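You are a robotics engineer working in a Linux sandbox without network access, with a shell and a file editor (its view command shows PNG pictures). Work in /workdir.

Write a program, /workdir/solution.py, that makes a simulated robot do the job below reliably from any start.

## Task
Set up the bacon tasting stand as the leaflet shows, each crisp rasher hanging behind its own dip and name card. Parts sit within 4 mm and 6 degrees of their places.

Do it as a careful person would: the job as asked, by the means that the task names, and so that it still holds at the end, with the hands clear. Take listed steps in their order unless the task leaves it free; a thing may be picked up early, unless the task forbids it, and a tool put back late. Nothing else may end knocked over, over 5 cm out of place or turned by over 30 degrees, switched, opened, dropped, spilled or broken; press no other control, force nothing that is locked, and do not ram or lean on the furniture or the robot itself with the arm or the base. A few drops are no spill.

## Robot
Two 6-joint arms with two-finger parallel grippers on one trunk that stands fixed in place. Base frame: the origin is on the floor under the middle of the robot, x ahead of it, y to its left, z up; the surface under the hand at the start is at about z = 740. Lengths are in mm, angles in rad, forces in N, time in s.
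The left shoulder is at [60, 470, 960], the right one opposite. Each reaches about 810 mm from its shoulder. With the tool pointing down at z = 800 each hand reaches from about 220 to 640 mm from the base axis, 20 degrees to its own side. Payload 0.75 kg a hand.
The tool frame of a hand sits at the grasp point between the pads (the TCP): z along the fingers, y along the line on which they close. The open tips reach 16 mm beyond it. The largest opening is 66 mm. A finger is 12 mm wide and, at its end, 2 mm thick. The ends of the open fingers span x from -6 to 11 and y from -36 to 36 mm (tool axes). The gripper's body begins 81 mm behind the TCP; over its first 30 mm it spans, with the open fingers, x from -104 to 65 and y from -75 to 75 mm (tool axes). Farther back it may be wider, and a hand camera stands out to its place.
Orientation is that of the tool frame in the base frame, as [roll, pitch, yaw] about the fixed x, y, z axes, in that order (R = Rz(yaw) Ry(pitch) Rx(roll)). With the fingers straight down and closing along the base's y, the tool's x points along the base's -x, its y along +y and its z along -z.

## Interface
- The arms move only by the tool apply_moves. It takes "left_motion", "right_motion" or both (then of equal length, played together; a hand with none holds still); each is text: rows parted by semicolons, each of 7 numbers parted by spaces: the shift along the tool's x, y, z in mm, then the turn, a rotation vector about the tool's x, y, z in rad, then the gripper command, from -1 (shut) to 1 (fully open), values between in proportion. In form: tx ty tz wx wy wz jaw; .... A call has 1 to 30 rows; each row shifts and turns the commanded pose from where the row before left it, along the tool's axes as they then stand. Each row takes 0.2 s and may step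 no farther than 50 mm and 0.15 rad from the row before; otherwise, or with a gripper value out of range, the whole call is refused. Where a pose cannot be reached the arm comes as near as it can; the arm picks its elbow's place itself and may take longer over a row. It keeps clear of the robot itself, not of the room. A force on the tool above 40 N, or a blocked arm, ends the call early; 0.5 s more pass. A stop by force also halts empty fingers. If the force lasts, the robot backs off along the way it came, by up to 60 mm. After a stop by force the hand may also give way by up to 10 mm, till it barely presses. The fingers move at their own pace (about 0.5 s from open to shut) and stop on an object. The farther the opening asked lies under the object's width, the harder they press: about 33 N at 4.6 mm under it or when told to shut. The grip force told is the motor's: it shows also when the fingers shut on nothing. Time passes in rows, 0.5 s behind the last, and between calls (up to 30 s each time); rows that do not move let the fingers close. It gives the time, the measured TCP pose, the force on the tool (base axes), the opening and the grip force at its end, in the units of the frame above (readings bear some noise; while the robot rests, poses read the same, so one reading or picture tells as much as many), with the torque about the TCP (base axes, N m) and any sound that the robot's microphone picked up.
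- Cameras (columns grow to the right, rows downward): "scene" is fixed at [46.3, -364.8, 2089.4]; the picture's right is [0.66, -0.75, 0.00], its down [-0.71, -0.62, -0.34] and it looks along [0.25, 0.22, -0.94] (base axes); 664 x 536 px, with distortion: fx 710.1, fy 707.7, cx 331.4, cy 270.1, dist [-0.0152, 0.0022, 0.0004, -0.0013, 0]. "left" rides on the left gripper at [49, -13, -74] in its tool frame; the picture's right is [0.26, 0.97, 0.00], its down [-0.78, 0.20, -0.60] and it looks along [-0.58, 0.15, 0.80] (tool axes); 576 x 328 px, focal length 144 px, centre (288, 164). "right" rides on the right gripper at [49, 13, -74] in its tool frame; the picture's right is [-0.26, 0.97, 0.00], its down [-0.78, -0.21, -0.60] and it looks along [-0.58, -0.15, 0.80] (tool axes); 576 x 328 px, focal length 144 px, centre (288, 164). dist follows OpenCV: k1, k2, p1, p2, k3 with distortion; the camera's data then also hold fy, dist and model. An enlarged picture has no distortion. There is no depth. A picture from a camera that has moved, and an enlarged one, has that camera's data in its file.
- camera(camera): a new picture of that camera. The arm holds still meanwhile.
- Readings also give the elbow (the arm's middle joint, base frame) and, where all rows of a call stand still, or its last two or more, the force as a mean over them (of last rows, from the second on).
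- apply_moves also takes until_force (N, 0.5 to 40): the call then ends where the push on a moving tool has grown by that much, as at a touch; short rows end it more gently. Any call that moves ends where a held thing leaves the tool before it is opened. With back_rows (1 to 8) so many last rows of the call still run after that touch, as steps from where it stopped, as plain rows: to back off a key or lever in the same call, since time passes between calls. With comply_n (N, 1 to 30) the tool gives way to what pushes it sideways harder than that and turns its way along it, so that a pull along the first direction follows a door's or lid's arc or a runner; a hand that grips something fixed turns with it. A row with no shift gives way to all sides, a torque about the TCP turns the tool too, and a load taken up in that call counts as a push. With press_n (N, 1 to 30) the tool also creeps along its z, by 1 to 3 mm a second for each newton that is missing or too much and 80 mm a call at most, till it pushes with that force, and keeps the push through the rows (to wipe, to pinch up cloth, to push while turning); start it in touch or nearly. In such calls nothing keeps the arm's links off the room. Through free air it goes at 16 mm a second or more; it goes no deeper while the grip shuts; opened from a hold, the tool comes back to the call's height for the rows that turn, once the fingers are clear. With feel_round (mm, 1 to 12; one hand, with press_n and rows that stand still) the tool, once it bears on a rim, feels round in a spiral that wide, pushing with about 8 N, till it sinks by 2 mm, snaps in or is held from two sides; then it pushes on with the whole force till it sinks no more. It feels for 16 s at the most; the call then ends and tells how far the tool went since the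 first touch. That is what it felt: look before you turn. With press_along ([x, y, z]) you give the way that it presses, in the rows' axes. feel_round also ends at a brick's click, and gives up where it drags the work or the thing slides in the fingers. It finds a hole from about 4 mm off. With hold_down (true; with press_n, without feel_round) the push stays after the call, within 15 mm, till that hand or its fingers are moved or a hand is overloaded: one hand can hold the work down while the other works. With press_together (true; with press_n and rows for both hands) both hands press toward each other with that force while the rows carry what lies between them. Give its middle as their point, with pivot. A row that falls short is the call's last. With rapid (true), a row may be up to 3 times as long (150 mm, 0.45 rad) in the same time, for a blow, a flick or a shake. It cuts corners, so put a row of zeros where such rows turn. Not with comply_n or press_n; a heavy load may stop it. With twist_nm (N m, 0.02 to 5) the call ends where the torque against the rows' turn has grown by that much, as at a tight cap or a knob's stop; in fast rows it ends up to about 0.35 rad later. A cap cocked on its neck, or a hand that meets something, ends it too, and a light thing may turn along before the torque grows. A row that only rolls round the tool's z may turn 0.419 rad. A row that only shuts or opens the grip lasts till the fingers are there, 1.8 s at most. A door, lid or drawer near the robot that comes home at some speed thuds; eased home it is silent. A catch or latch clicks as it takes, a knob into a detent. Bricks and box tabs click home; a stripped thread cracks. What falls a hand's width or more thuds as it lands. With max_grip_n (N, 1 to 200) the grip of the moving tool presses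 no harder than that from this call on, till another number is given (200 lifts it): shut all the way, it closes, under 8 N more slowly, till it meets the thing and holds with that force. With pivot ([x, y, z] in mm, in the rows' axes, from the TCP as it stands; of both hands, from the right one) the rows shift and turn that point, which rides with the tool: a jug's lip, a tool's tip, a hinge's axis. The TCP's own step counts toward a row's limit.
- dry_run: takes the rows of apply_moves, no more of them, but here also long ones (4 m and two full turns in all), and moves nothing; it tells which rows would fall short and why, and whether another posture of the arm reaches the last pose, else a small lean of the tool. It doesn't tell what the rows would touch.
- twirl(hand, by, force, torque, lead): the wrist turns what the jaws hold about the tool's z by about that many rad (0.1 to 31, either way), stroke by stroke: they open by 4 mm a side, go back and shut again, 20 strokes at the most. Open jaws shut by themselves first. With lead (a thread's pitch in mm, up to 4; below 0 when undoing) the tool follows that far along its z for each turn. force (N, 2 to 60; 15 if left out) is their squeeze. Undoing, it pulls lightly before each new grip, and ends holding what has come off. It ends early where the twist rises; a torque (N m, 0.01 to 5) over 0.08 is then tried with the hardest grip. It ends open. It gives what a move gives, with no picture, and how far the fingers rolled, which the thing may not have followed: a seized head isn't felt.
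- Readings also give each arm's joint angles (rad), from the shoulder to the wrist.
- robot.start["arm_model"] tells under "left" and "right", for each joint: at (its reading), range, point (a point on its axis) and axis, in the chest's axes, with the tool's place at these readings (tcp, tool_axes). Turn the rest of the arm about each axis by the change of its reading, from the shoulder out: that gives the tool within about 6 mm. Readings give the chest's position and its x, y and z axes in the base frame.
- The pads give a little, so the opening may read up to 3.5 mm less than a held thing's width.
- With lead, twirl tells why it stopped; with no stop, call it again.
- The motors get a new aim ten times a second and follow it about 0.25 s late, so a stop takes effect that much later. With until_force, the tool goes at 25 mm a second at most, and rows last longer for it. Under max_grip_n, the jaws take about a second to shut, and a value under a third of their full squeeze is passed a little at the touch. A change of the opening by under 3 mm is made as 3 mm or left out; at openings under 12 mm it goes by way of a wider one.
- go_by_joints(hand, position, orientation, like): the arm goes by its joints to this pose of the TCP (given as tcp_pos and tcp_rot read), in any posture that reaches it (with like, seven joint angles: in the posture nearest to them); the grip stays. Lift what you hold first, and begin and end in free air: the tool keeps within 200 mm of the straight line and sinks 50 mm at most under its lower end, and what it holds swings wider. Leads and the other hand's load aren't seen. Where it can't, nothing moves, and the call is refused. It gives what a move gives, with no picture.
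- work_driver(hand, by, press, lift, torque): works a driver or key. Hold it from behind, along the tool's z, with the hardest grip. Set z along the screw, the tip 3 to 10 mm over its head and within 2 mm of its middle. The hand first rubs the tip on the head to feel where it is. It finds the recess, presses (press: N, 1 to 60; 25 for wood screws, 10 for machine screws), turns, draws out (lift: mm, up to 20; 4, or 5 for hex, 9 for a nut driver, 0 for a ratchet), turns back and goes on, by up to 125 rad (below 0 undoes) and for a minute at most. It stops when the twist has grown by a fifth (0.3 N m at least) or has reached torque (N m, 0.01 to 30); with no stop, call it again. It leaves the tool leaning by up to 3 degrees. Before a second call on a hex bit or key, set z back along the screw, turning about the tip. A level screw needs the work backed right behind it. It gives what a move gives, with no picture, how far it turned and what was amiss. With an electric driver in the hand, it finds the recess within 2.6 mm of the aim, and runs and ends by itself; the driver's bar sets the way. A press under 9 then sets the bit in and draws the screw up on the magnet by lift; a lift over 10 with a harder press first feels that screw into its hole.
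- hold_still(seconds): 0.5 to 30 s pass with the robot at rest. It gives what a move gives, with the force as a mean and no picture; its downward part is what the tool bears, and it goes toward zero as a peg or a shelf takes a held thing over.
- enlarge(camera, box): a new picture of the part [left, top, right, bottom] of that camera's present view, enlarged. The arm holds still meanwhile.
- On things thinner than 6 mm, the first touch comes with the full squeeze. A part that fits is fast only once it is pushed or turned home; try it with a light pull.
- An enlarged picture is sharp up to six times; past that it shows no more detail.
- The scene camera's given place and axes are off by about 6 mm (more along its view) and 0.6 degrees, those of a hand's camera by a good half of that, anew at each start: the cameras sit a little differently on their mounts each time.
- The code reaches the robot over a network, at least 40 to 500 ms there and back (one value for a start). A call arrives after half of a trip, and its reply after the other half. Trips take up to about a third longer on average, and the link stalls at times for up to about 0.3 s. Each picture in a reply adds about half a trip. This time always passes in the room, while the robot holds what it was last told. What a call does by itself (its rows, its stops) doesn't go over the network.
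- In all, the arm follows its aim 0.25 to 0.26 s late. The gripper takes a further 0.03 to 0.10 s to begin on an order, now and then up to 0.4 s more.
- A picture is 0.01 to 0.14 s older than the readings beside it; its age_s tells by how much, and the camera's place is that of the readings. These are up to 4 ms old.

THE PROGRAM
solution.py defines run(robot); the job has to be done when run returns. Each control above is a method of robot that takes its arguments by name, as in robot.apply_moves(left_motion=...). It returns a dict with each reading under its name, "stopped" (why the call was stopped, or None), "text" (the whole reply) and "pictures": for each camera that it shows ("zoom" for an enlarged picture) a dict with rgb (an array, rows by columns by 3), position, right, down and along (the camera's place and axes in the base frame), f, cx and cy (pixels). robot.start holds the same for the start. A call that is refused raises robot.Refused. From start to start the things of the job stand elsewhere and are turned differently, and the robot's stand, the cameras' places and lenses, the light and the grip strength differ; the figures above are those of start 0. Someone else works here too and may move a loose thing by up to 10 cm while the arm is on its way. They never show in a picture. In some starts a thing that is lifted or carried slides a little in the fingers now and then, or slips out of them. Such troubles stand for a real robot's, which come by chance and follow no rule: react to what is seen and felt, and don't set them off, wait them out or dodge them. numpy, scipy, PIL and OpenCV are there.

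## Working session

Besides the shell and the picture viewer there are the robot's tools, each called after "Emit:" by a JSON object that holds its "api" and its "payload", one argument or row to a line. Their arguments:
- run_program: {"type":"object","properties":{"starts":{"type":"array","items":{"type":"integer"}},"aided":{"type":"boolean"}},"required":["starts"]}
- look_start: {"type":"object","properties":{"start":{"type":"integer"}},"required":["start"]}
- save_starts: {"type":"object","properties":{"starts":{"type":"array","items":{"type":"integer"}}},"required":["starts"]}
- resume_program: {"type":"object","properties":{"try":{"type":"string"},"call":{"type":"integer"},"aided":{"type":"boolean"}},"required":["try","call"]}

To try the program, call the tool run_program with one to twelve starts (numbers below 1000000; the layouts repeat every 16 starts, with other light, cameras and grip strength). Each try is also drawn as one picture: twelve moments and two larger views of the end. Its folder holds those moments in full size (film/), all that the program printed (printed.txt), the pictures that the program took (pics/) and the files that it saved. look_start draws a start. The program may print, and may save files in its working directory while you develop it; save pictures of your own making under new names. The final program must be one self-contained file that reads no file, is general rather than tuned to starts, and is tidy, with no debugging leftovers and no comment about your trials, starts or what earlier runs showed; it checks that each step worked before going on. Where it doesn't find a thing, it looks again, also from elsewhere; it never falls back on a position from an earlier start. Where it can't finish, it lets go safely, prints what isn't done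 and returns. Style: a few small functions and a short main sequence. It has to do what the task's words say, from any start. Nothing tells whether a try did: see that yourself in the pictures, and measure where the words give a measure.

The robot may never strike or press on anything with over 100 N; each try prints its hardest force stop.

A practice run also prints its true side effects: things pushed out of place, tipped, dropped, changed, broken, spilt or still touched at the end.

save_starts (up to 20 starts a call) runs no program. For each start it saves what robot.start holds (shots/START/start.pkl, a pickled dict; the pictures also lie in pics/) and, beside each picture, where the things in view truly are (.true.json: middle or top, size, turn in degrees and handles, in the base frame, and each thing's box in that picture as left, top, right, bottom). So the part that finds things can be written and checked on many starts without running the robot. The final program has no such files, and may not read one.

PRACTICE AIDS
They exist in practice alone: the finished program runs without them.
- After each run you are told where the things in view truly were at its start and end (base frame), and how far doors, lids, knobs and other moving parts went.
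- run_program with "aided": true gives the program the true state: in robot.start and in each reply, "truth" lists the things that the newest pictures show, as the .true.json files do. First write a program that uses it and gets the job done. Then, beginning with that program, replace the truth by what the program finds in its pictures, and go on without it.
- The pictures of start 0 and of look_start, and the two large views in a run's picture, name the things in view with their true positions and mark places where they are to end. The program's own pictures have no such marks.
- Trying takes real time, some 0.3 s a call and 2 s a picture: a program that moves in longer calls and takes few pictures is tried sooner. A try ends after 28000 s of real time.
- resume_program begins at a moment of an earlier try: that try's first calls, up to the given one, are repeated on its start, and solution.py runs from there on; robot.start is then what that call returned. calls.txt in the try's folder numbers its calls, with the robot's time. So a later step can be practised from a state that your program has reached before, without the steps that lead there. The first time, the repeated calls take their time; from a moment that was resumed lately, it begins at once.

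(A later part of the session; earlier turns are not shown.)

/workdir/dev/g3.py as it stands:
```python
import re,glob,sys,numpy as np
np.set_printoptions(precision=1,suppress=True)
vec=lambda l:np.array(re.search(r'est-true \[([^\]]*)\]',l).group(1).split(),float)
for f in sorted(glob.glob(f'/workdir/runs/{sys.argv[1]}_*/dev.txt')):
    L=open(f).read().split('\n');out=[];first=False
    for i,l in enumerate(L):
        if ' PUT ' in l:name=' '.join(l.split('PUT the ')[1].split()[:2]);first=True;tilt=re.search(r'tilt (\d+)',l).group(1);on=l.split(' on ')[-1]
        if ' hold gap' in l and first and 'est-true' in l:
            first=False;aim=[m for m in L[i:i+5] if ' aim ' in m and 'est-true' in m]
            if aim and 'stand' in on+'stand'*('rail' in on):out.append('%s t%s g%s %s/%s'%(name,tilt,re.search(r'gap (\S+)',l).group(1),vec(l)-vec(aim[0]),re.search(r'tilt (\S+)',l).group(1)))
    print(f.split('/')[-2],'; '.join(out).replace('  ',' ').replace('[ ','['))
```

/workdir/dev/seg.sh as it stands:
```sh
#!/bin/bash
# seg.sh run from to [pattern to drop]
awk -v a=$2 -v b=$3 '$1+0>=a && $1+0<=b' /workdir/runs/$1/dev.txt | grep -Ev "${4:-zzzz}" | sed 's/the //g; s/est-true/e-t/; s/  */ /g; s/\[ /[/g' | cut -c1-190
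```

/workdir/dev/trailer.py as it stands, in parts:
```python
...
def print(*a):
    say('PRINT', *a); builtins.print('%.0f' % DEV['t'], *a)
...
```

```bash
cd /workdir/dev && cat g1.py util.py | head -70; ls ../runs/022_start5/*.jpg | xargs -n1 basename | tr '\n' ' '; ./seg.sh 022_start5 240 800 'move z' | head -120
```

```text
import sys,cv2,glob,numpy as np
from util import *
ims=[]
for spec in sys.argv[1:]:
    run,n=spec.split(':');ims.append(cv2.imread(glob.glob(f'/workdir/runs/{run}/v{int(n):03d}_*.jpg')[0])[:,:,::-1])
sheet(ims,1)
import pickle,cv2,numpy as np
np.set_printoptions(precision=2,suppress=True,linewidth=170)
def load(d): return pickle.load(open(f'/workdir/runs/{d}/log.pkl','rb'))
def sheet(ims,cols,name='a',scale=1):
    h=max(i.shape[0] for i in ims);w=max(i.shape[1] for i in ims)
    n=(len(ims)+cols-1)//cols
    S=np.zeros((n*h,cols*w,3),np.uint8)
    for k,i in enumerate(ims):
        S[k//cols*h:k//cols*h+i.shape[0],k%cols*w:k%cols*w+i.shape[1]]=i
    if scale!=1:S=cv2.resize(S,None,fx=scale,fy=scale,interpolation=cv2.INTER_AREA if scale<1 else cv2.INTER_CUBIC)
    cv2.imwrite(f'/workdir/tmp/{name}.png',S[:,:,::-1])
def gam(i,g=0.65): return (255*(i/255.)**g).astype(np.uint8)
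def proj(p,P):
    d=np.atleast_2d(P)-p['position'];z=d@p['along']
    return np.stack([d@p['right']/z*p['f']+p['cx'],d@p['down']/z*p['f']+p['cy']],1)
def ray(p,uv):
    uv=np.atleast_2d(uv).astype(float)
    return p['along']+np.outer((uv[:,0]-p['cx'])/p['f'],p['right'])+np.outer((uv[:,1]-p['cy'])/p['f'],p['down'])
def onz(p,uv,z):
    d=ray(p,uv);return p['position']+d*((z-p['position'][2])/d[:,2])[:,None]
def rect(p,c,yaw,z,xr,yr,s,grid=10):
    y=np.radians(yaw);ex=np.array([np.cos(y),np.sin(y),0]);ey=np.array([-np.sin(y),np.cos(y),0])
    X,Y=np.meshgrid(np.arange(xr[0],xr[1],1/s),np.arange(yr[1],yr[0],-1/s))
    P=np.array([c[0],c[1],z])+X.reshape(-1,1)*ex+Y.reshape(-1,1)*ey
    uv=proj(p,P).astype(np.float32).reshape(*X.shape,2)
    im=gam(cv2.remap(p['rgb'],uv[...,0],uv[...,1],cv2.INTER_CUBIC))
    if grid:
        for x in range(int(np.ceil(xr[0]/grid))*grid,xr[1],grid):
            for yy in range(int(np.ceil(yr[0]/grid))*grid,yr[1],grid):
                cv2.circle(im,(int((x-xr[0])*s),int((yr[1]-yy)*s)),1,(0,255,255) if x and yy else (255,0,255),-1)
    return im
v001_survey.jpg v002_survey.jpg v003_inspect_second_post.jpg v004_aim_second_post.jpg v005_inspect_second_post.jpg v006_inspect_second_post.jpg v007_aim_second_post.jpg v008_inspect_second_post.jpg v009_inspect_second_post.jpg v010_aim_second_post.jpg v011_inspect_second_post.jpg v012_survey.jpg v013_inspect_first_post.jpg v014_aim_first_post.jpg v015_inspect_first_post.jpg v016_inspect_first_post.jpg v017_aim_first_post.jpg v018_aim_first_post.jpg v019_inspect_first_post.jpg v020_inspect_second_post.jpg v021_aim_second_post.jpg v022_inspect_second_post.jpg v023_inspect_rail.jpg v024_aim_rail.jpg v025_inspect_rail.jpg v026_inspect_maple_rasher.jpg v027_aim_maple_rasher.jpg v028_aim_maple_rasher.jpg v029_inspect_maple_rasher.jpg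 v030_survey.jpg v031_inspect_pepper_rasher.jpg v032_aim_pepper_rasher.jpg v033_aim_pepper_rasher.jpg v034_aim_pepper_rasher.jpg v035_inspect_pepper_rasher.jpg v036_survey.jpg v037_inspect_chilli_rasher.jpg v038_aim_chilli_rasher.jpg v039_aim_chilli_rasher.jpg v040_inspect_chilli_rasher.jpg v041_inspect_chilli_rasher.jpg v042_aim_chilli_rasher.jpg v043_aim_chilli_rasher.jpg v044_inspect_chilli_rasher.jpg  242.0 #88 cal stand 0.68 [32.6 -1.3 9.9] [-5.7 4.1 2. ] cam [486.3 -162.8 909.7] f [320, 144] 
 250.9 #92 cal stand 0.73 [-0.7 -0.5 0.1] [-0.2 -0.1 -0. ] cam [201.3 -24.2 945.5] f [392, 373] 
 250.9 #92 CALIBRATED (array([-0.3, 0.3, -0.2, -1.3, -1.1, -0.3]), array([0.2, -0. , 0.2]), array([-1.5, 6.8, -1.1]), array([-0.2, -0.3, -0. , -0.7, 1.1, -1.9])) (array([-1.4, 0.2, -0.2, 1.6
 269.0 #98 SURVEY v002_survey lost [] 
 269.0 #98 TAKE second post left corner 0 tilt 10 lean 0 slope 0.0 cost 0.0 at [270.7 185.8 744.9] on post block cpu 71
 282.5 #102 fit post block 0.96 [-0.8 -0.8 -0.6] [-0.2 0. 0.1]
 282.5 #102 fit second post 0.74 [-1.4 -2.7 -0.8] [-0.8 0.3 0. ]
 282.5 #102 fit second post 0.66 [-0.1 0.3 0.5] [0.4 -0.1 -0. ]
 282.5 #102 inspect second post v003_inspect_second_post e-t [1.1 -4.5 0. ] yaw 0.0 tilt 0 off [-437. -222.1 -8.7] lean 1.5
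 297.7 #108 PUT second post left corner 0 tilt 10 lean 0 slope 0.0 cost 0.0 at [501.2 95.3 750.1] on stand
 302.3 #111 fit second post 0.74 [-0.6 0.3 0.5] [-0.1 1. 0. ]
 302.3 #111 fit second post 0.78 [-1.6 0.8 2.5] [0.1 1.6 -0.1]
 302.3 #111 hold gap 12.9 e-t [0.1 -6.6 -1. ] yaw 0.0 tilt 1 
 302.3 #111 fit stand 0.91 [0.7 0.6 -0.5] [0.1 0. -0.1]
 302.3 #111 aim e-t [-3.2 -5.1 -0.2] yaw -0.6 tilt 0 v004_aim_second_post
 313.1 #115 insert True (array([-0.4, 1.2, 2. ]), 'e-t [0.3 -6.4 -1.5] yaw 0.0 tilt 0')
 323.1 #121 fit stand 0.95 [0.2 -0.1 -0.2] [-0.2 -0. -0. ]
 323.1 #121 fit second post 0.63 [0.5 0.6 -1.7] [0.6 0. 0. ]
 323.1 #121 fit second post 0.59 [-2.9 -0.4 0.3] [0.1 0.1 0. ]
 323.1 #121 inspect second post v005_inspect_second_post e-t [-1.2 -6. 0.4] yaw 0.0 tilt 0 off [-335.5 0.6 -1.7] lean 0.6
 323.1 #121 TAKE second post right corner 0 tilt 40 lean 0 slope 0.0 cost 1.6 at [502.3 93.9 747.9] on stand cpu 72
 354.2 #128 fit stand 0.91 [0.5 0.8 0.9] [-0.1 0.1 0.1]
 354.2 #128 fit second post 0.85 [-4.1 4.2 -2.6] [0.6 0.5 0. ]
 354.2 #128 inspect second post v006_inspect_second_post e-t [2.4 -3.2 -0.9] yaw 0.0 tilt 0 off [-339.6 4.8 -4.2] lean 1.3
 369.9 #134 PUT second post right corner 0 tilt 40 lean 0 slope 0.0 cost 1.3 at [523.1 -241.4 750.2] on stand
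 374.9 #137 fit second post 0.81 [-1. -0.7 -0.7] [-0.1 -0.3 0.1]
 374.9 #137 fit second post 0.76 [-1. -0.8 -0.7] [-0.3 2.4 0.3]
 374.9 #137 hold gap 12.9 e-t [-2.6 -1.8 0.5] yaw 0.0 tilt 1 
 374.9 #137 fit stand 0.74 [-1.3 -1. -0.4] [-0.1 0.1 0. ]
 374.9 #137 fit stand 0.74 [-0.1 -0.4 -0.4] [-0.1 0.1 1. ]
 374.9 #137 aim e-t [-3.3 -4.5 0.4] yaw -0.4 tilt 0 v007_aim_second_post
 389.5 #143 insert True (array([2.6, 3.2, 2.5]), 'e-t [-3. -2.4 0.1] yaw 0.0 tilt 0')
 399.4 #149 fit stand 0.77 [0.4 -0.1 -0.1] [-0.1 0. 0. ]
 399.4 #149 fit stand 0.77 [4.7 -2.6 -0.1] [-0.1 0. 0. ]
 399.4 #149 fit second post 0.85 [-6.1 4. -3.1] [1.3 1.8 0. ]
 399.4 #149 inspect second post v008_inspect_second_post e-t [-3.2 -2. -0.4] yaw 0.0 tilt 0 off [-6.1 4. -3.1] lean 2.3
 399.4 #149 TAKE second post right corner 0 tilt 10 lean 0 slope 0.0 cost 0.1 at [525.5 -234.2 747.2] on stand cpu 74
 405.5 #152 fit stand 0.93 [0.3 0.2 -1. ] [-0. 0.1 -0. ]
 405.5 #152 fit second post 0.63 [2.8 2.9 -0.7] [0.9 -0.8 0. ]
 405.5 #152 fit second post 0.63 [2.8 2.9 -0.7] [0.9 -0.8 0. ]
 405.5 #152 inspect second post v009_inspect_second_post e-t [-1.4 -3.9 -1.8] yaw 0.0 tilt 0 off [-3.4 6.9 -3.8] lean 2.5
 419.2 #157 PUT second post right corner 0 tilt 10 lean 0 slope 0.0 cost 0.1 at [522.1 -240.8 749.5] on stand
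 421.7 #160 fit second post 0.69 [0.3 -0.6 -0.2] [0.3 0.2 -0. ]
 421.7 #160 fit second post 0.69 [0.4 -0.6 -0.3] [0.3 0.3 -0. ]
 421.7 #160 hold gap 12.9 e-t [-3. -4.4 -1.7] yaw 0.0 tilt 2 
 421.7 #160 fit stand 0.91 [-0.2 -0.3 -0.4] [-0.1 0.1 0. ]
 421.7 #160 aim e-t [-3.5 -5. 0.1] yaw -0.4 tilt 0 v010_aim_second_post
 434.5 #165 insert True (array([1.2, 0.3, 0.1]), 'e-t [-3. -5.3 -1.8] yaw 0.0 tilt 0')
 444.3 #171 fit stand 0.94 [0.3 0.3 -0.7] [-0.1 0.1 0. ]
 444.3 #171 fit second post 0.60 [-0.9 1.7 -2.4] [0.7 0.2 0. ]
 444.3 #171 fit second post 0.58 [0.8 -0.5 0.6] [-0.3 -0. -0. ]
 444.3 #171 inspect second post v011_inspect_second_post e-t [-4. -5.3 -0.5] yaw 0.0 tilt 0 off [-0.9 1.7 -2.4] lean 0.7
 444.3 #171 PRINT second post does not stay in its place
 456.7 #177 SURVEY v012_survey lost [] 
 456.7 #177 TAKE first post left corner 0 tilt 10 lean 0 slope 0.0 cost 0.0 at [252.6 136.7 745.7] on post block cpu 75
 470.8 #181 fit post block 0.95 [-0.6 -1.2 -1.3] [-0.2 -0.2 0. ]
 470.8 #181 fit first post 0.75 [-0.7 -0.9 -0.9] [-0.1 0.2 -0. ]
 470.8 #181 fit first post 0.72 [-0.1 -0.1 -0.4] [0.2 -0.2 -0. ]
 470.8 #181 inspect first post v013_inspect_first_post e-t [-0.3 -3. -0. ] yaw 0.0 tilt 0 off [-54.5 -244.1 -9.1] lean 0.9
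 482.4 #185 PUT first post left corner 0 tilt 10 lean 0 slope 0.0 cost 0.0 at [501.1 95.3 750.2] on stand
 486.3 #188 fit first post 0.76 [-1.3 0.2 0.7] [0.3 0.2 -0.1]
 486.3 #188 fit first post 0.79 [-2.4 0.7 2.8] [0.6 0.7 -0.1]
 486.3 #188 hold gap 12.9 e-t [-0.1 -6.6 -0.8] yaw 0.0 tilt 1 
 486.3 #188 fit stand 0.89 [0.6 0.4 -0.6] [0. 0.1 -0.1]
 486.3 #188 aim e-t [-3.4 -5. -0.2] yaw -0.6 tilt 0 v014_aim_first_post
 500.8 #194 insert True (array([-0.6, -0.1, 2.7]), 'e-t [-0.1 -6.4 -0.8] yaw 0.0 tilt 1')
 511.2 #200 fit stand 0.95 [-0.1 -0. -0.3] [-0.2 -0. 0. ]
 511.2 #200 fit first post 0.62 [0.7 0.8 -1.5] [0.7 -0.2 -0. ]
 511.2 #200 fit first post 0.64 [-1.5 -0.6 -0.1] [0.8 -0.5 0. ]
 511.2 #200 inspect first post v015_inspect_first_post e-t [1.4 -7.6 2. ] yaw 0.0 tilt 0 off [3.2 3.6 -0. ] lean 0.9
 511.2 #200 TAKE first post left corner 0 tilt 10 lean 0 slope 0.0 cost 0.0 at [505.2 91.8 749.5] on stand cpu 77
 515.5 #203 fit stand 0.92 [0.3 0.2 -0.5] [-0.3 -0.1 -0. ]
 515.5 #203 fit first post 0.59 [0.2 0.2 0.1] [0.1 -0.1 0. ]
 515.5 #203 fit first post 0.62 [-0.6 1.6 -1.5] [0.8 -0.3 -0. ]
 515.5 #203 inspect first post v016_inspect_first_post e-t [-0.1 -6.6 0.2] yaw 0.0 tilt 0 off [2.4 3. -1.5] lean 1.7
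 528.8 #208 PUT first post left corner 0 tilt 10 lean 0 slope 0.0 cost 0.0 at [501.6 94.4 749.3] on stand
 531.3 #211 fit first post 0.74 [-1.7 0.1 0.7] [0.2 -0.2 -0. ]
 531.3 #211 fit first post 0.80 [-2.8 0.6 2.8] [0.5 0.3 -0.1]
 531.3 #211 hold gap 12.9 e-t [-0.5 -6.8 -0.4] yaw 0.0 tilt 1 
 531.3 #211 fit stand 0.90 [-0.1 0. 0.1] [0. 0. 0.]
 531.3 #211 aim e-t [-3.3 -5.1 -0.2] yaw -0.6 tilt 0 v017_aim_first_post
 546.1 #217 insert False (array([-0. , -0.6, 3.5]), 'e-t [-0.5 -7. -1.1] yaw 0.0 tilt 0')
 551.1 #221 fit first post 0.79 [-0.5 0.3 0.8] [-0. 0. -0.]
 551.1 #221 fit first post 0.80 [-1.4 0.7 2.4] [0.1 0.4 -0.1]
 551.1 #221 hold gap 12.9 e-t [0.4 -6.4 -1. ] yaw 0.0 tilt 0 
 551.1 #221 fit stand 0.94 [0. 0. 0.1] [0. -0. 0.]
 551.1 #221 aim e-t [-3.2 -5.2 -0.2] yaw -0.6 tilt 0 v018_aim_first_post
 565.8 #227 insert True (array([0.5, -0.4, -1.1]), 'e-t [0.1 -6.7 -1.8] yaw 0.0 tilt 1')
 575.8 #233 fit stand 0.93 [-0.1 0.1 -0.4] [-0.2 -0. -0. ]
 575.8 #233 fit first post 0.63 [1. 1.1 -1.7] [0.7 -0.2 -0. ]
 575.8 #233 fit first post 0.54 [-1.7 0.9 0.5] [0. 0.1 0. ]
 575.8 #233 inspect first post v019_inspect_first_post e-t [-0.9 -6. 0.2] yaw 0.0 tilt 0 off [1. 1.1 -1.7] lean 0.7
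 575.8 #233 TAKE second post right corner 0 tilt 10 lean 0 slope 0.0 cost 0.1 at [523.4 -239.8 747.2] on stand cpu 78
 601.3 #239 fit stand 0.94 [-0.1 0.6 -0.5] [-0. 0.2 0.1]
 601.3 #239 fit second post 0.61 [-0.7 1.4 -0.9] [0.3 0.2 0. ]
 601.3 #239 fit second post 0.55 [2.2 -0.8 1. ] [0.3 0.3 -0. ]
 601.3 #239 inspect second post v020_inspect_second_post e-t [-3. -4.7 -1.6] yaw 0.0 tilt 0 off [-1.6 3.1 -3.3] lean 1.0
 614.6 #244 PUT second post right corner 0 tilt 10 lean 0 slope 0.0 cost 0.1 at [522.3 -240.6 749.2] on stand
 617.2 #247 fit second post 0.73 [-0.1 -0.6 0.2] [-0. 0.8 0. ]
 617.2 #247 fit second post 0.71 [-0.6 -0.7 0.9] [-0. 1. 0.]
 617.2 #247 hold gap 12.9 e-t [-4. -5.6 -1.7] yaw 0.0 tilt 1 
 617.2 #247 fit stand 0.92 [-0.1 -0.2 -0.4] [-0.1 0.2 -0. ]
 617.2 #247 aim e-t [-3.1 -5. 0.1] yaw -0.5 tilt 0 v021_aim_second_post
 625.9 #250 insert True (array([0.8, -0.1, -0.6]), 'e-t [-4.2 -6. -2.7] yaw 0.0 tilt 1')
 635.4 #256 fit stand 0.95 [0. -0. -0.6] [-0. 0.1 0. ]
 635.4 #256 fit second post 0.60 [-0.7 1.6 -2.2] [0.6 0.1 -0. ]
 635.4 #256 fit second post 0.41 [1.6 -2.3 -0.3] [-0.7 -0.6 0. ]
 635.4 #256 inspect second post v022_inspect_second_post e-t [-4.2 -5.1 -0.3] yaw 0.0 tilt 0 off [-0.7 1.6 -2.2] lean 0.6
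 635.4 #256 TAKE rail right corner 0 tilt 28 lean 8 slope 0.0 cost 5.9 at [251.8 -145.8 741.2] on None cpu 81
 644.3 #259 fit rail 0.81 [-0.6 -0.6 -0.6] [0. 0.1 0.1]
 644.3 #259 inspect rail v023_inspect_rail e-t [-4.6 -2.3 0.6] yaw -0.3 tilt 0 off [57.2 -263.3 -159.1] lean 0.2
 655.0 #263 PUT rail right corner 0 tilt 28 lean 0 slope 0.0 cost 1.4 at [511.7 -73.2 899.8] on stand
 659.3 #266 fit rail 0.74 [0.8 -0.6 1.6] [0.3 -1. -0.5]
 659.3 #266 fit rail 0.92 [-0.5 -0.9 3.2] [-0.2 -3.8 -1.2]
 659.3 #266 hold gap 9.2 e-t [-2.7 -3.6 -2.1] yaw 0.8 tilt 1 
 659.3 #266 fit stand 0.84 [-0.5 0.3 1.1] [0.1 -0. -0.2]
 659.3 #266 aim e-t [-2.8 -4.3 0.9] yaw -0.6 tilt 0 v024_aim_rail
 673.1 #272 insert True (array([-0.5, -0.4, -0.1]), 'e-t [-2.6 -5.6 -2.2] yaw 0.2 tilt 4')
 681.8 #278 fit stand 0.85 [-0. 0.2 0.1] [-0. -0.1 0.1]
 681.8 #278 fit rail 0.64 [0.3 0.1 -1.5] [1.5 -0. -0.3]
```

```bash
cd /workdir/dev && python g1.py 022_start5:14 022_start5:15 022_start5:7 && python -c "
import cv2;i=cv2.imread('../tmp/a.png');print(i.shape)"
```

```text
(1476, 1728, 3)
```

View /workdir/tmp/a.png

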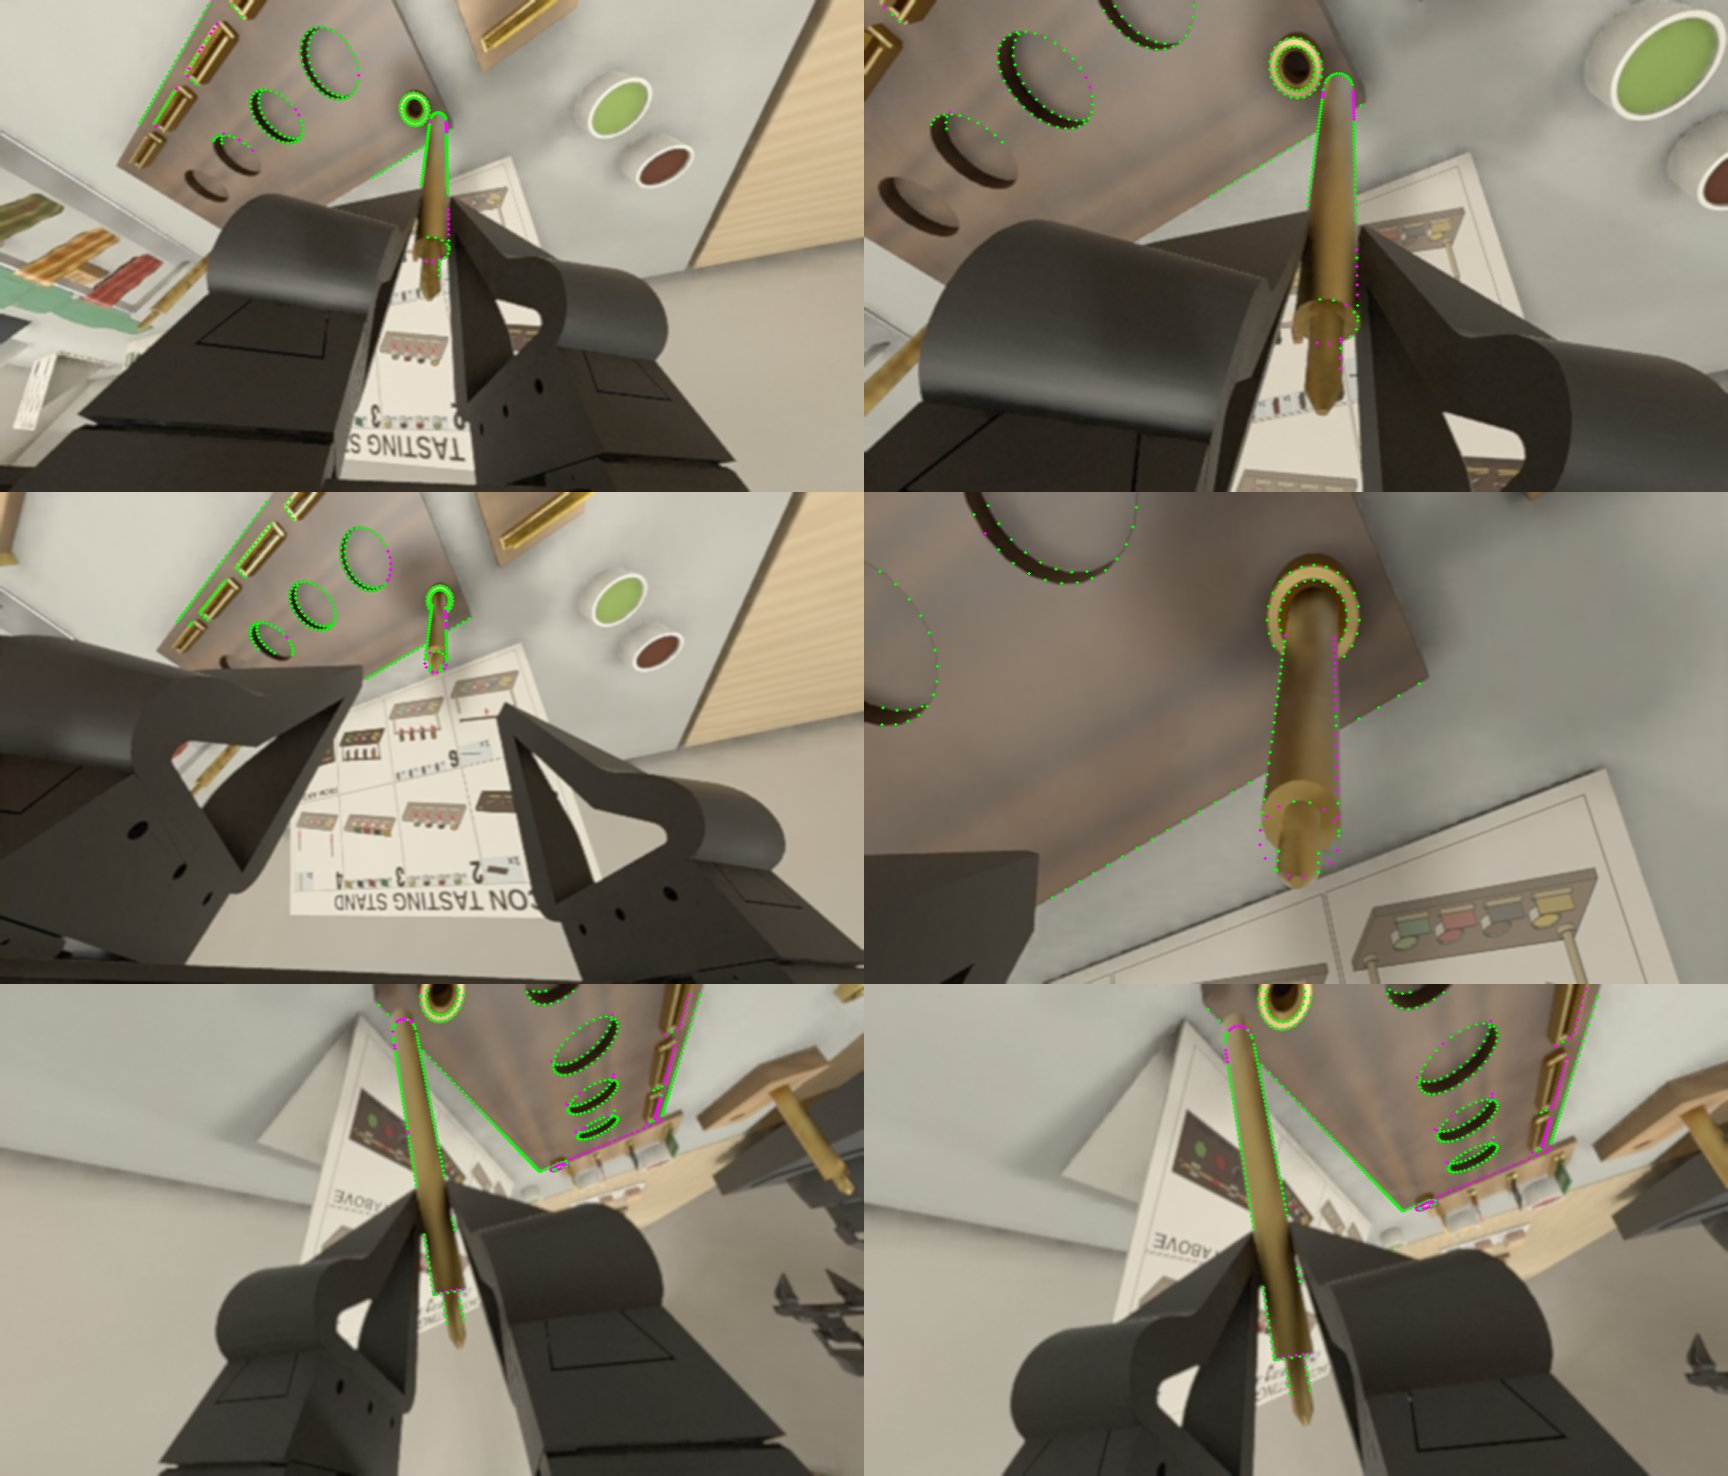

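```bash
cd /workdir/dev && cat g4.py h1.py; python g4.py 022_start2 022_start5 022_start13 2>&1 | cut -c1-220 | tail -30; python g3.py 022 | cut -c1-700
```

```text
import pickle,glob,sys,numpy as np
for run in sys.argv[1:]:
    last=None
    for f in sorted(glob.glob(f'/workdir/runs/{run}/v*.pkl')):
        T=pickle.load(open(f,'rb'))['truth'] or []
        r=[t for t in T if t['name']=='bacon rail' and t['centre'][2]>880]
        if not r:continue
        s=' '.join('%s%s/%d'%(t['name'].split()[-1 if 'rasher' not in t['name'] else 1][:4],[int(v) for v in t['centre']],t['tilt']) for t in T if t['centre'][2]>825 and t['centre'][2]<906 or 'stand' in t['name']).replace(', ',',')
        if s!=last:print(run[4:],f.split('/')[-1][:18],s)
        last=s
# held cards: fit from perturbed truth
from lib import *
import sys,lib
rng=np.random.default_rng(0)
def gauge(things,truth):
    st=things[0];t=[x for x in truth if 'stand' in x['name']]
    return carry(st.T,[0,0,18])-t[0]['centre'] if t else None
out=[]
for f in sorted(glob.glob('/workdir/runs/022_*/v*_aim_*_card.pkl')):
    run,n=f.split('/')[-2],int(f.split('/')[-1][1:4]);views,things,truth=saved(run,n);lab=f.split('_')[-2]
    p=[t for t in things if t.kind is CARD and t.label==lab][0];g=gauge(things,truth);t=[x for x in truth if x['name']==lab+' name card']
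    if g is None or not t or t[0]['tilt']>5 or norm((p.T-things[0].T)[:2,3])>190:continue
    true=np.array(t[0]['centre'])+g;tool=views[0].hands[0][1]@at(0,-0.4)
    e=p.T[:3,:3].T@(true-carry(p.T,[0,0,22]));T0=p.T@at(e[0],0,e[2])
    about=pose(p.T[:3,:3]@np.eye(3),carry(tool,TIP));about=pose(views[0].hands[2][1][:3,:3],carry(tool,TIP))
    res=[]
    for k in range(3):
        d=rng.normal(size=3)*[1.2,1.2,1.5]*(k>0);T=about@twist([0,d[2]*DEG,0,d[0],0,d[1]])@inv(about)@T0
        a=fit(views,p,T,(.6,1.5,.5,1.2,.4,1.2),3,about);b=fit(views,p,T,(.6,6,.5,4,.4,4),8,about)
        E=lambda U:(p.T[:3,:3].T@(carry(U,[0,0,22])-true))[[0,2]]
        res.append(np.r_[E(T),a.share,E(a.T),b.share,E(b.T)])
    out+=res;print(run[9:],n,lab,*[r.round(1) for r in res[:1]], 'shares',[ (round(r[2],2),round(r[5],2)) for r in res[1:]])
o=np.array(out);print('rms',np.sqrt((o**2).mean(0)),'mean',o.mean(0));print('slid-kept share',np.percentile(o[:,5]-o[:,2],[50,90,100]))
start2 v017_aim_rail.pkl stan[449,-76,758]/0 post[513,-240,834]/0 post[486,95,833]/0
start2 v018_inspect_rail. stan[449,-76,758]/0 post[513,-240,833]/0 post[486,95,833]/0 rail[499,-72,905]/0
start2 v024_inspect_peppe stan[449,-76,758]/0 post[513,-240,833]/0 post[485,95,833]/0 rail[499,-72,905]/0 pepp[497,-38,871]/0
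start2 v026_aim_pepper_ra stan[449,-76,758]/0 post[513,-240,833]/0 post[485,95,833]/0 rail[499,-72,905]/0
start2 v028_inspect_peppe stan[449,-76,758]/0 post[513,-240,833]/0 post[486,95,833]/0 rail[499,-72,905]/0 pepp[496,-35,871]/0
start2 v033_inspect_chill stan[449,-76,758]/0 post[513,-240,833]/0 post[486,95,833]/0 rail[499,-72,905]/0 pepp[496,-35,871]/0 chil[502,-114,871]/0
start2 v035_aim_chilli_ra stan[449,-76,758]/0 post[512,-240,834]/1 post[485,95,834]/1 rail[497,-72,905]/1 pepp[495,-35,871]/1
start2 v039_inspect_chill stan[450,-76,758]/0 post[513,-240,833]/0 post[485,95,833]/0 rail[500,-72,905]/0 pepp[497,-35,871]/0
start5 v024_aim_rail.pkl stan[465,-71,758]/0 post[527,-235,833]/0 post[503,100,833]/0
start5 v025_inspect_rail. stan[465,-71,758]/0 post[528,-235,833]/0 post[503,100,834]/0 rail[516,-67,905]/0
start5 v029_inspect_maple stan[465,-71,758]/0 post[528,-235,833]/0 post[502,100,833]/0 rail[515,-67,905]/0 mapl[507,55,871]/0
start5 v040_inspect_chill stan[465,-71,758]/0 post[527,-235,833]/0 post[502,100,833]/0 rail[515,-67,905]/0 mapl[507,55,871]/0 chil[519,-108,871]/0
start5 v042_aim_chilli_ra stan[465,-71,758]/0 post[527,-235,833]/0 post[502,100,833]/0 rail[515,-67,905]/0 mapl[507,55,871]/0
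start5 v044_inspect_chill stan[465,-71,758]/0 post[527,-235,833]/0 post[502,100,833]/0 rail[515,-67,905]/0 mapl[507,55,871]/0 chil[518,-103,871]/0
start13 v023_aim_rail.pkl stan[446,-115,758]/0 post[502,-281,833]/0 post[490,55,834]/0
start13 v024_inspect_rail. stan[446,-115,758]/0 post[502,-281,833]/0 post[490,55,833]/0 rail[496,-113,905]/0
start13 v028_inspect_maple stan[446,-115,758]/0 post[502,-281,833]/0 post[490,55,833]/0 rail[496,-113,905]/0 mapl[492,8,871]/0
start13 v032_aim_chilli_ra stan[446,-115,758]/0 post[505,-281,834]/2 post[493,55,834]/2 rail[502,-112,905]/2 mapl[496,8,871]/2
start13 v034_inspect_chill stan[446,-115,758]/0 post[504,-281,834]/1 post[491,55,834]/1 rail[500,-113,905]/1 mapl[495,7,871]/1 chil[501,-155,871]/1
start13 v040_inspect_peppe stan[446,-115,758]/0 post[502,-281,834]/0 post[490,55,834]/0 rail[497,-113,905]/0 mapl[493,7,871]/0 pepp[495,-75,871]/0 chil[499,-155,871]/0
start13 v044_inspect_herb_ stan[446,-115,758]/0 post[503,-281,834]/1 post[491,55,834]/1 rail[498,-113,905]/1 mapl[494,8,871]/1 pepp[496,-75,871]/1 chil[500,-155,871]/1 herb[502,-231,871]/1
start13 v047_aim_chilli_ra stan[446,-115,758]/0 post[503,-281,834]/1 post[491,55,834]/1 rail[498,-113,905]/1 mapl[494,8,871]/1 pepp[496,-75,871]/1 herb[502,-231,871]/1
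start13 v049_inspect_chill stan[446,-115,758]/0 post[501,-281,834]/1 post[489,55,834]/1 rail[493,-113,905]/1 mapl[489,7,871]/1 pepp[491,-75,871]/1 chil[494,-151,871]/1 herb[498,-232,871]/1
022_start0 herb cup t10 g45.1 [1.4 0.2 0.5]/0; chilli cup t36 g45.1 [0.9 -0.4 0. ]/1; maple cup t0 g45.1 [-0.6 -0.5 0.9]/1; chilli card t35 g0.7 [1.1 -0.8 -1.6]/3; pepper card t15 g0.7 [0.3 -0.4 -0.5]/1; maple card t0 g0.7 [0.9 0.5 7.3]/2
022_start1 herb cup t0 g45.4 [-0.3 -0.1 1. ]/1; chilli cup t43 g44.9 [0.1 0.4 0.4]/1; pepper cup t28 g45.2 [-0.7 0.6 0.7]/0; maple cup t36 g45.2 [-1.2 0.5 1.4]/0; herb card t28 g0.8 [-0.1 -0.1 0.5]/0; herb card t0 g0.8 [1.  2.4 -6.9]/1; herb card t0 g0.8 [0.5 1.9 -5.9]/4; chilli card t40 g0.8 [-0.6 0.6 1.6]/3; pepper card t15 g0.8 [-0.4 0.7 -0.1]/0; maple card t0 g0.8 [-0.5 1.5 0.6]/1; herb card t0 g0.8 [0.7 0.7 -4.6]/1; herb card t0 g0.8 [0.7 -1.6 -0.2]/7; herb card t0 g0.8 [0.8 1.3 -5. ]/3
022_start10 maple cup t10 g45.1 [-0.3 -0.1 1.2]/0; pepper cup t36 g45.1 [-0.4 -0.4 0.6]/1; herb card t35 g1.1 [-0.4 -0.1 0.5]/1; chilli card t40 g1.1 [-0.5 -0.8 0. ]/1; pepper card t15 g1.1 [0. 0.1 0.7]/0; maple card t28 g1.1 [-0.2 -0.1 0.2]/0
022_start11 herb cup t0 g45.1 [0. -0.1 0.8]/1; chilli cup t0 g45.0 [0.1 0.3 1.1]/1; maple cup t20 g45.3 [0.8 0. 1.2]/0; pepper cup t36 g45.1 [-0.3 0.1 0.7]/1; herb card t40 g0.8 [0.2 1.5 0. ]/2; herb card t0 g0.8 [-0.7 -1.4 -3.1]/3; chilli card t40 g0.8 [1.1 2.2 -1.8]/3; pepper card t15 g0.8 [1. -0.6 -0.5]/1; maple card t0 g0.8 [0.2 -0.6 -0.4]/1
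022_start13 second post t10 g13.0 [0.1 -1.1 -1.5]/1; second post t40 g13.0 [1.9 -0.8 -2.7]/1; first post t10 g13.0 [2.4 -2.6 1.3]/1; first post t25 g13.0 [2. -1.3 -0.9]/1; first post t25 g13.0 [1.4 -0.9 -1.4]/1; rail right t15 g9.2 [-0.5 -1.9 -1.8]/0; maple rasher t39 g19.8 [-1.3 3.1 0.7]/6; chilli rasher t15 g20.0 [0.6 4.3 -1.4]/2; pepper rasher t28 g19.6 [-3.3 2. -0.5]/2; herb rasher t0 g19.4 [-1.5 4.5 -1. ]/6; chilli rasher t15 g19.4 [-2.6 4.1 3.9]/6
022_start2 second post t10 g12.9 [1.1 -0.4 -1.6]/0; second post t40 g12.9 [0.6 -0.7 -0.5]/1; first post t10 g12.9 [1.1 -0.9 -1.2]/1; second post t10 g12.9 [-0.3 0.1 -0.2]/2; rail right t15 g9.2 [-0.5 0.9 -0.8]/0; pepper rasher t15 g19.2 [-2.5 2.7 -0.3]/3; pepper rasher t39 g19.6 [-1.9 3.6 -0.5]/1; chilli rasher t15 g18.5 [-0.6 4.4 2.1]/4; chilli rasher t39 g18.9 [-1.1 2.9 -0.3]/6; chilli rasher t39 g18.9 [-1.  3.8 -1. ]/10
022_start3 herb cup t0 g45.0 [0.1 0.2 0.9]/1; pepper cup t28 g45.0 [-0.5 -0.2 1. ]/0; maple cup t50 g45.0 [0.3 -0.3 0.8]/0; chilli cup t0 g45.2 [-0.7 0.2 0.8]/0; herb card t40 g0.9 [-0.6 1. -1.3]/1; chilli card t40 g0.9 [0.4 1.2 0.3]/0; pepper card t15 g0.9 [0. 0.9 0.4]/0; herb card t0 g0.0 [0.7 5.8 13.6]/0
022_start4 second post t25 g12.9 [-1.3 -0.2 -1.6]/1; second post t25 g12.9 [7.  1.8 -1.2]/2; second post t25 g12.9 [2.6 5.6 -0.1]/4; first post t25 g12.9 [-0.7 2.5 -0.7]/1; first post t25 g12.9 [-1.4 -0.3 -1.1]/1; first post t25 g12.9 [-0.1 -1.5 -0.7]/2
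022_start5 second post t10 g12.9 [3.3 -1.5 -0.8]/1; second post t40 g12.9 [0.7 2.7 0.1]/1; second post t10 g12.9 [0.5 0.6 -1.8]/2; first post t10 g12.9 [3.3 -1.6 -0.6]/1; first post t10 g12.9 [2.8 -1.7 -0.2]/1; second post t10 g12.9 [-0.9 -0.6 -1.8]/1; rail right t28 g9.2 [0.1 0.7 -3. ]/1; maple rasher t39 g19.9 [1.3 -1.8 -0.3]/4; pepper rasher t28 g19.9 [-3.6 7.4 -6.3]/6; chilli rasher t15 g19.9 [2.2 2.4 -1.7]/7; chilli rasher t39 g19.9 [-3.6 -3.2 2. ]/10
022_start6 second post t10 g12.8 [-2.4 -0.4 -0.3]/1; first post t10 g12.8 [4.1 -0.8 -2.8]/1; first post t10 g12.8 [2.1 -1.4 -0.7]/1; first post t10 g12.8 [6. -0.2 -0.3]/2; first post t10 g12.8 [5.7 0.1 1.2]/3
022_start7 second post t10 g6.0 [-1.3 -0.6 31.5]/2; first post t25 g13.0 [0.9 -1.1 -1.1]/2; first post t25 g12.9 [0.2 -0.2 -1.6]/1; first post t25 g12.9 [1.3 -1.6 -1.3]/2; first post t25 g12.9 [1.9 -1.8 -1. ]/1
022_start8 maple cup t0 g45.2 [-1.2 -0.9 0.6]/0; chilli cup t10 g45.2 [0.1 -0.8 0.3]/0; herb cup t43 g45.2 [0.5 -0.2 0.6]/1; pepper cup t0 g45.2 [-0.3 -0.9 1. ]/0; maple card t40 g1.0 [1.6 -0.2 0.5]/2; maple card t28 g1.0 [-1.7 1.7 -0.9]/1; pepper card t40 g1.0 [0.1 -1.8 -2.1]/1; chilli card t40 g1.0 [0.7 -2. -1. ]/4; chilli card t28 g1.0 [0.8 -1.5 1. ]/3; herb card t40 g1.0 [2.2 0.3 0.7]/0
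```

```bash
cd /workdir/dev && ls ../runs/022_start13/*.jpg | xargs -n1 basename | tr '\n' ' '; python g1.py 022_start13:25 022_start13:26 022_start13:28; cp ../tmp/a.png ../tmp/b.png;  python g1.py 022_start13:42 022_start13:44 022_start13:47
```

```text
v001_survey.jpg v002_survey.jpg v003_survey.jpg v004_survey.jpg v005_survey.jpg v006_inspect_second_post.jpg v007_aim_second_post.jpg v008_inspect_second_post.jpg v009_inspect_second_post.jpg v010_aim_second_post.jpg v011_inspect_second_post.jpg v012_inspect_second_post.jpg v013_inspect_first_post.jpg v014_aim_first_post.jpg v015_inspect_first_post.jpg v016_inspect_first_post.jpg v017_aim_first_post.jpg v018_inspect_first_post.jpg v019_inspect_first_post.jpg v020_aim_first_post.jpg v021_inspect_first_post.jpg v022_inspect_rail.jpg v023_aim_rail.jpg v024_inspect_rail.jpg v025_inspect_maple_rasher.jpg v026_aim_maple_rasher.jpg v027_aim_maple_rasher.jpg v028_inspect_maple_rasher.jpg v029_inspect_chilli_rasher.jpg v030_aim_chilli_rasher.jpg v031_aim_chilli_rasher.jpg v032_aim_chilli_rasher.jpg v033_aim_chilli_rasher.jpg v034_inspect_chilli_rasher.jpg v035_inspect_chilli_rasher.jpg v036_survey.jpg v037_inspect_pepper_rasher.jpg v038_aim_pepper_rasher.jpg v039_aim_pepper_rasher.jpg v040_inspect_pepper_rasher.jpg v041_inspect_herb_rasher.jpg v042_aim_herb_rasher.jpg v043_aim_herb_rasher.jpg v044_inspect_herb_rasher.jpg v045_survey.jpg v046_inspect_chilli_rasher.jpg v047_aim_chilli_rasher.jpg v048_aim_chilli_rasher.jpg v049_inspect_chilli_rasher.jpg 
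```

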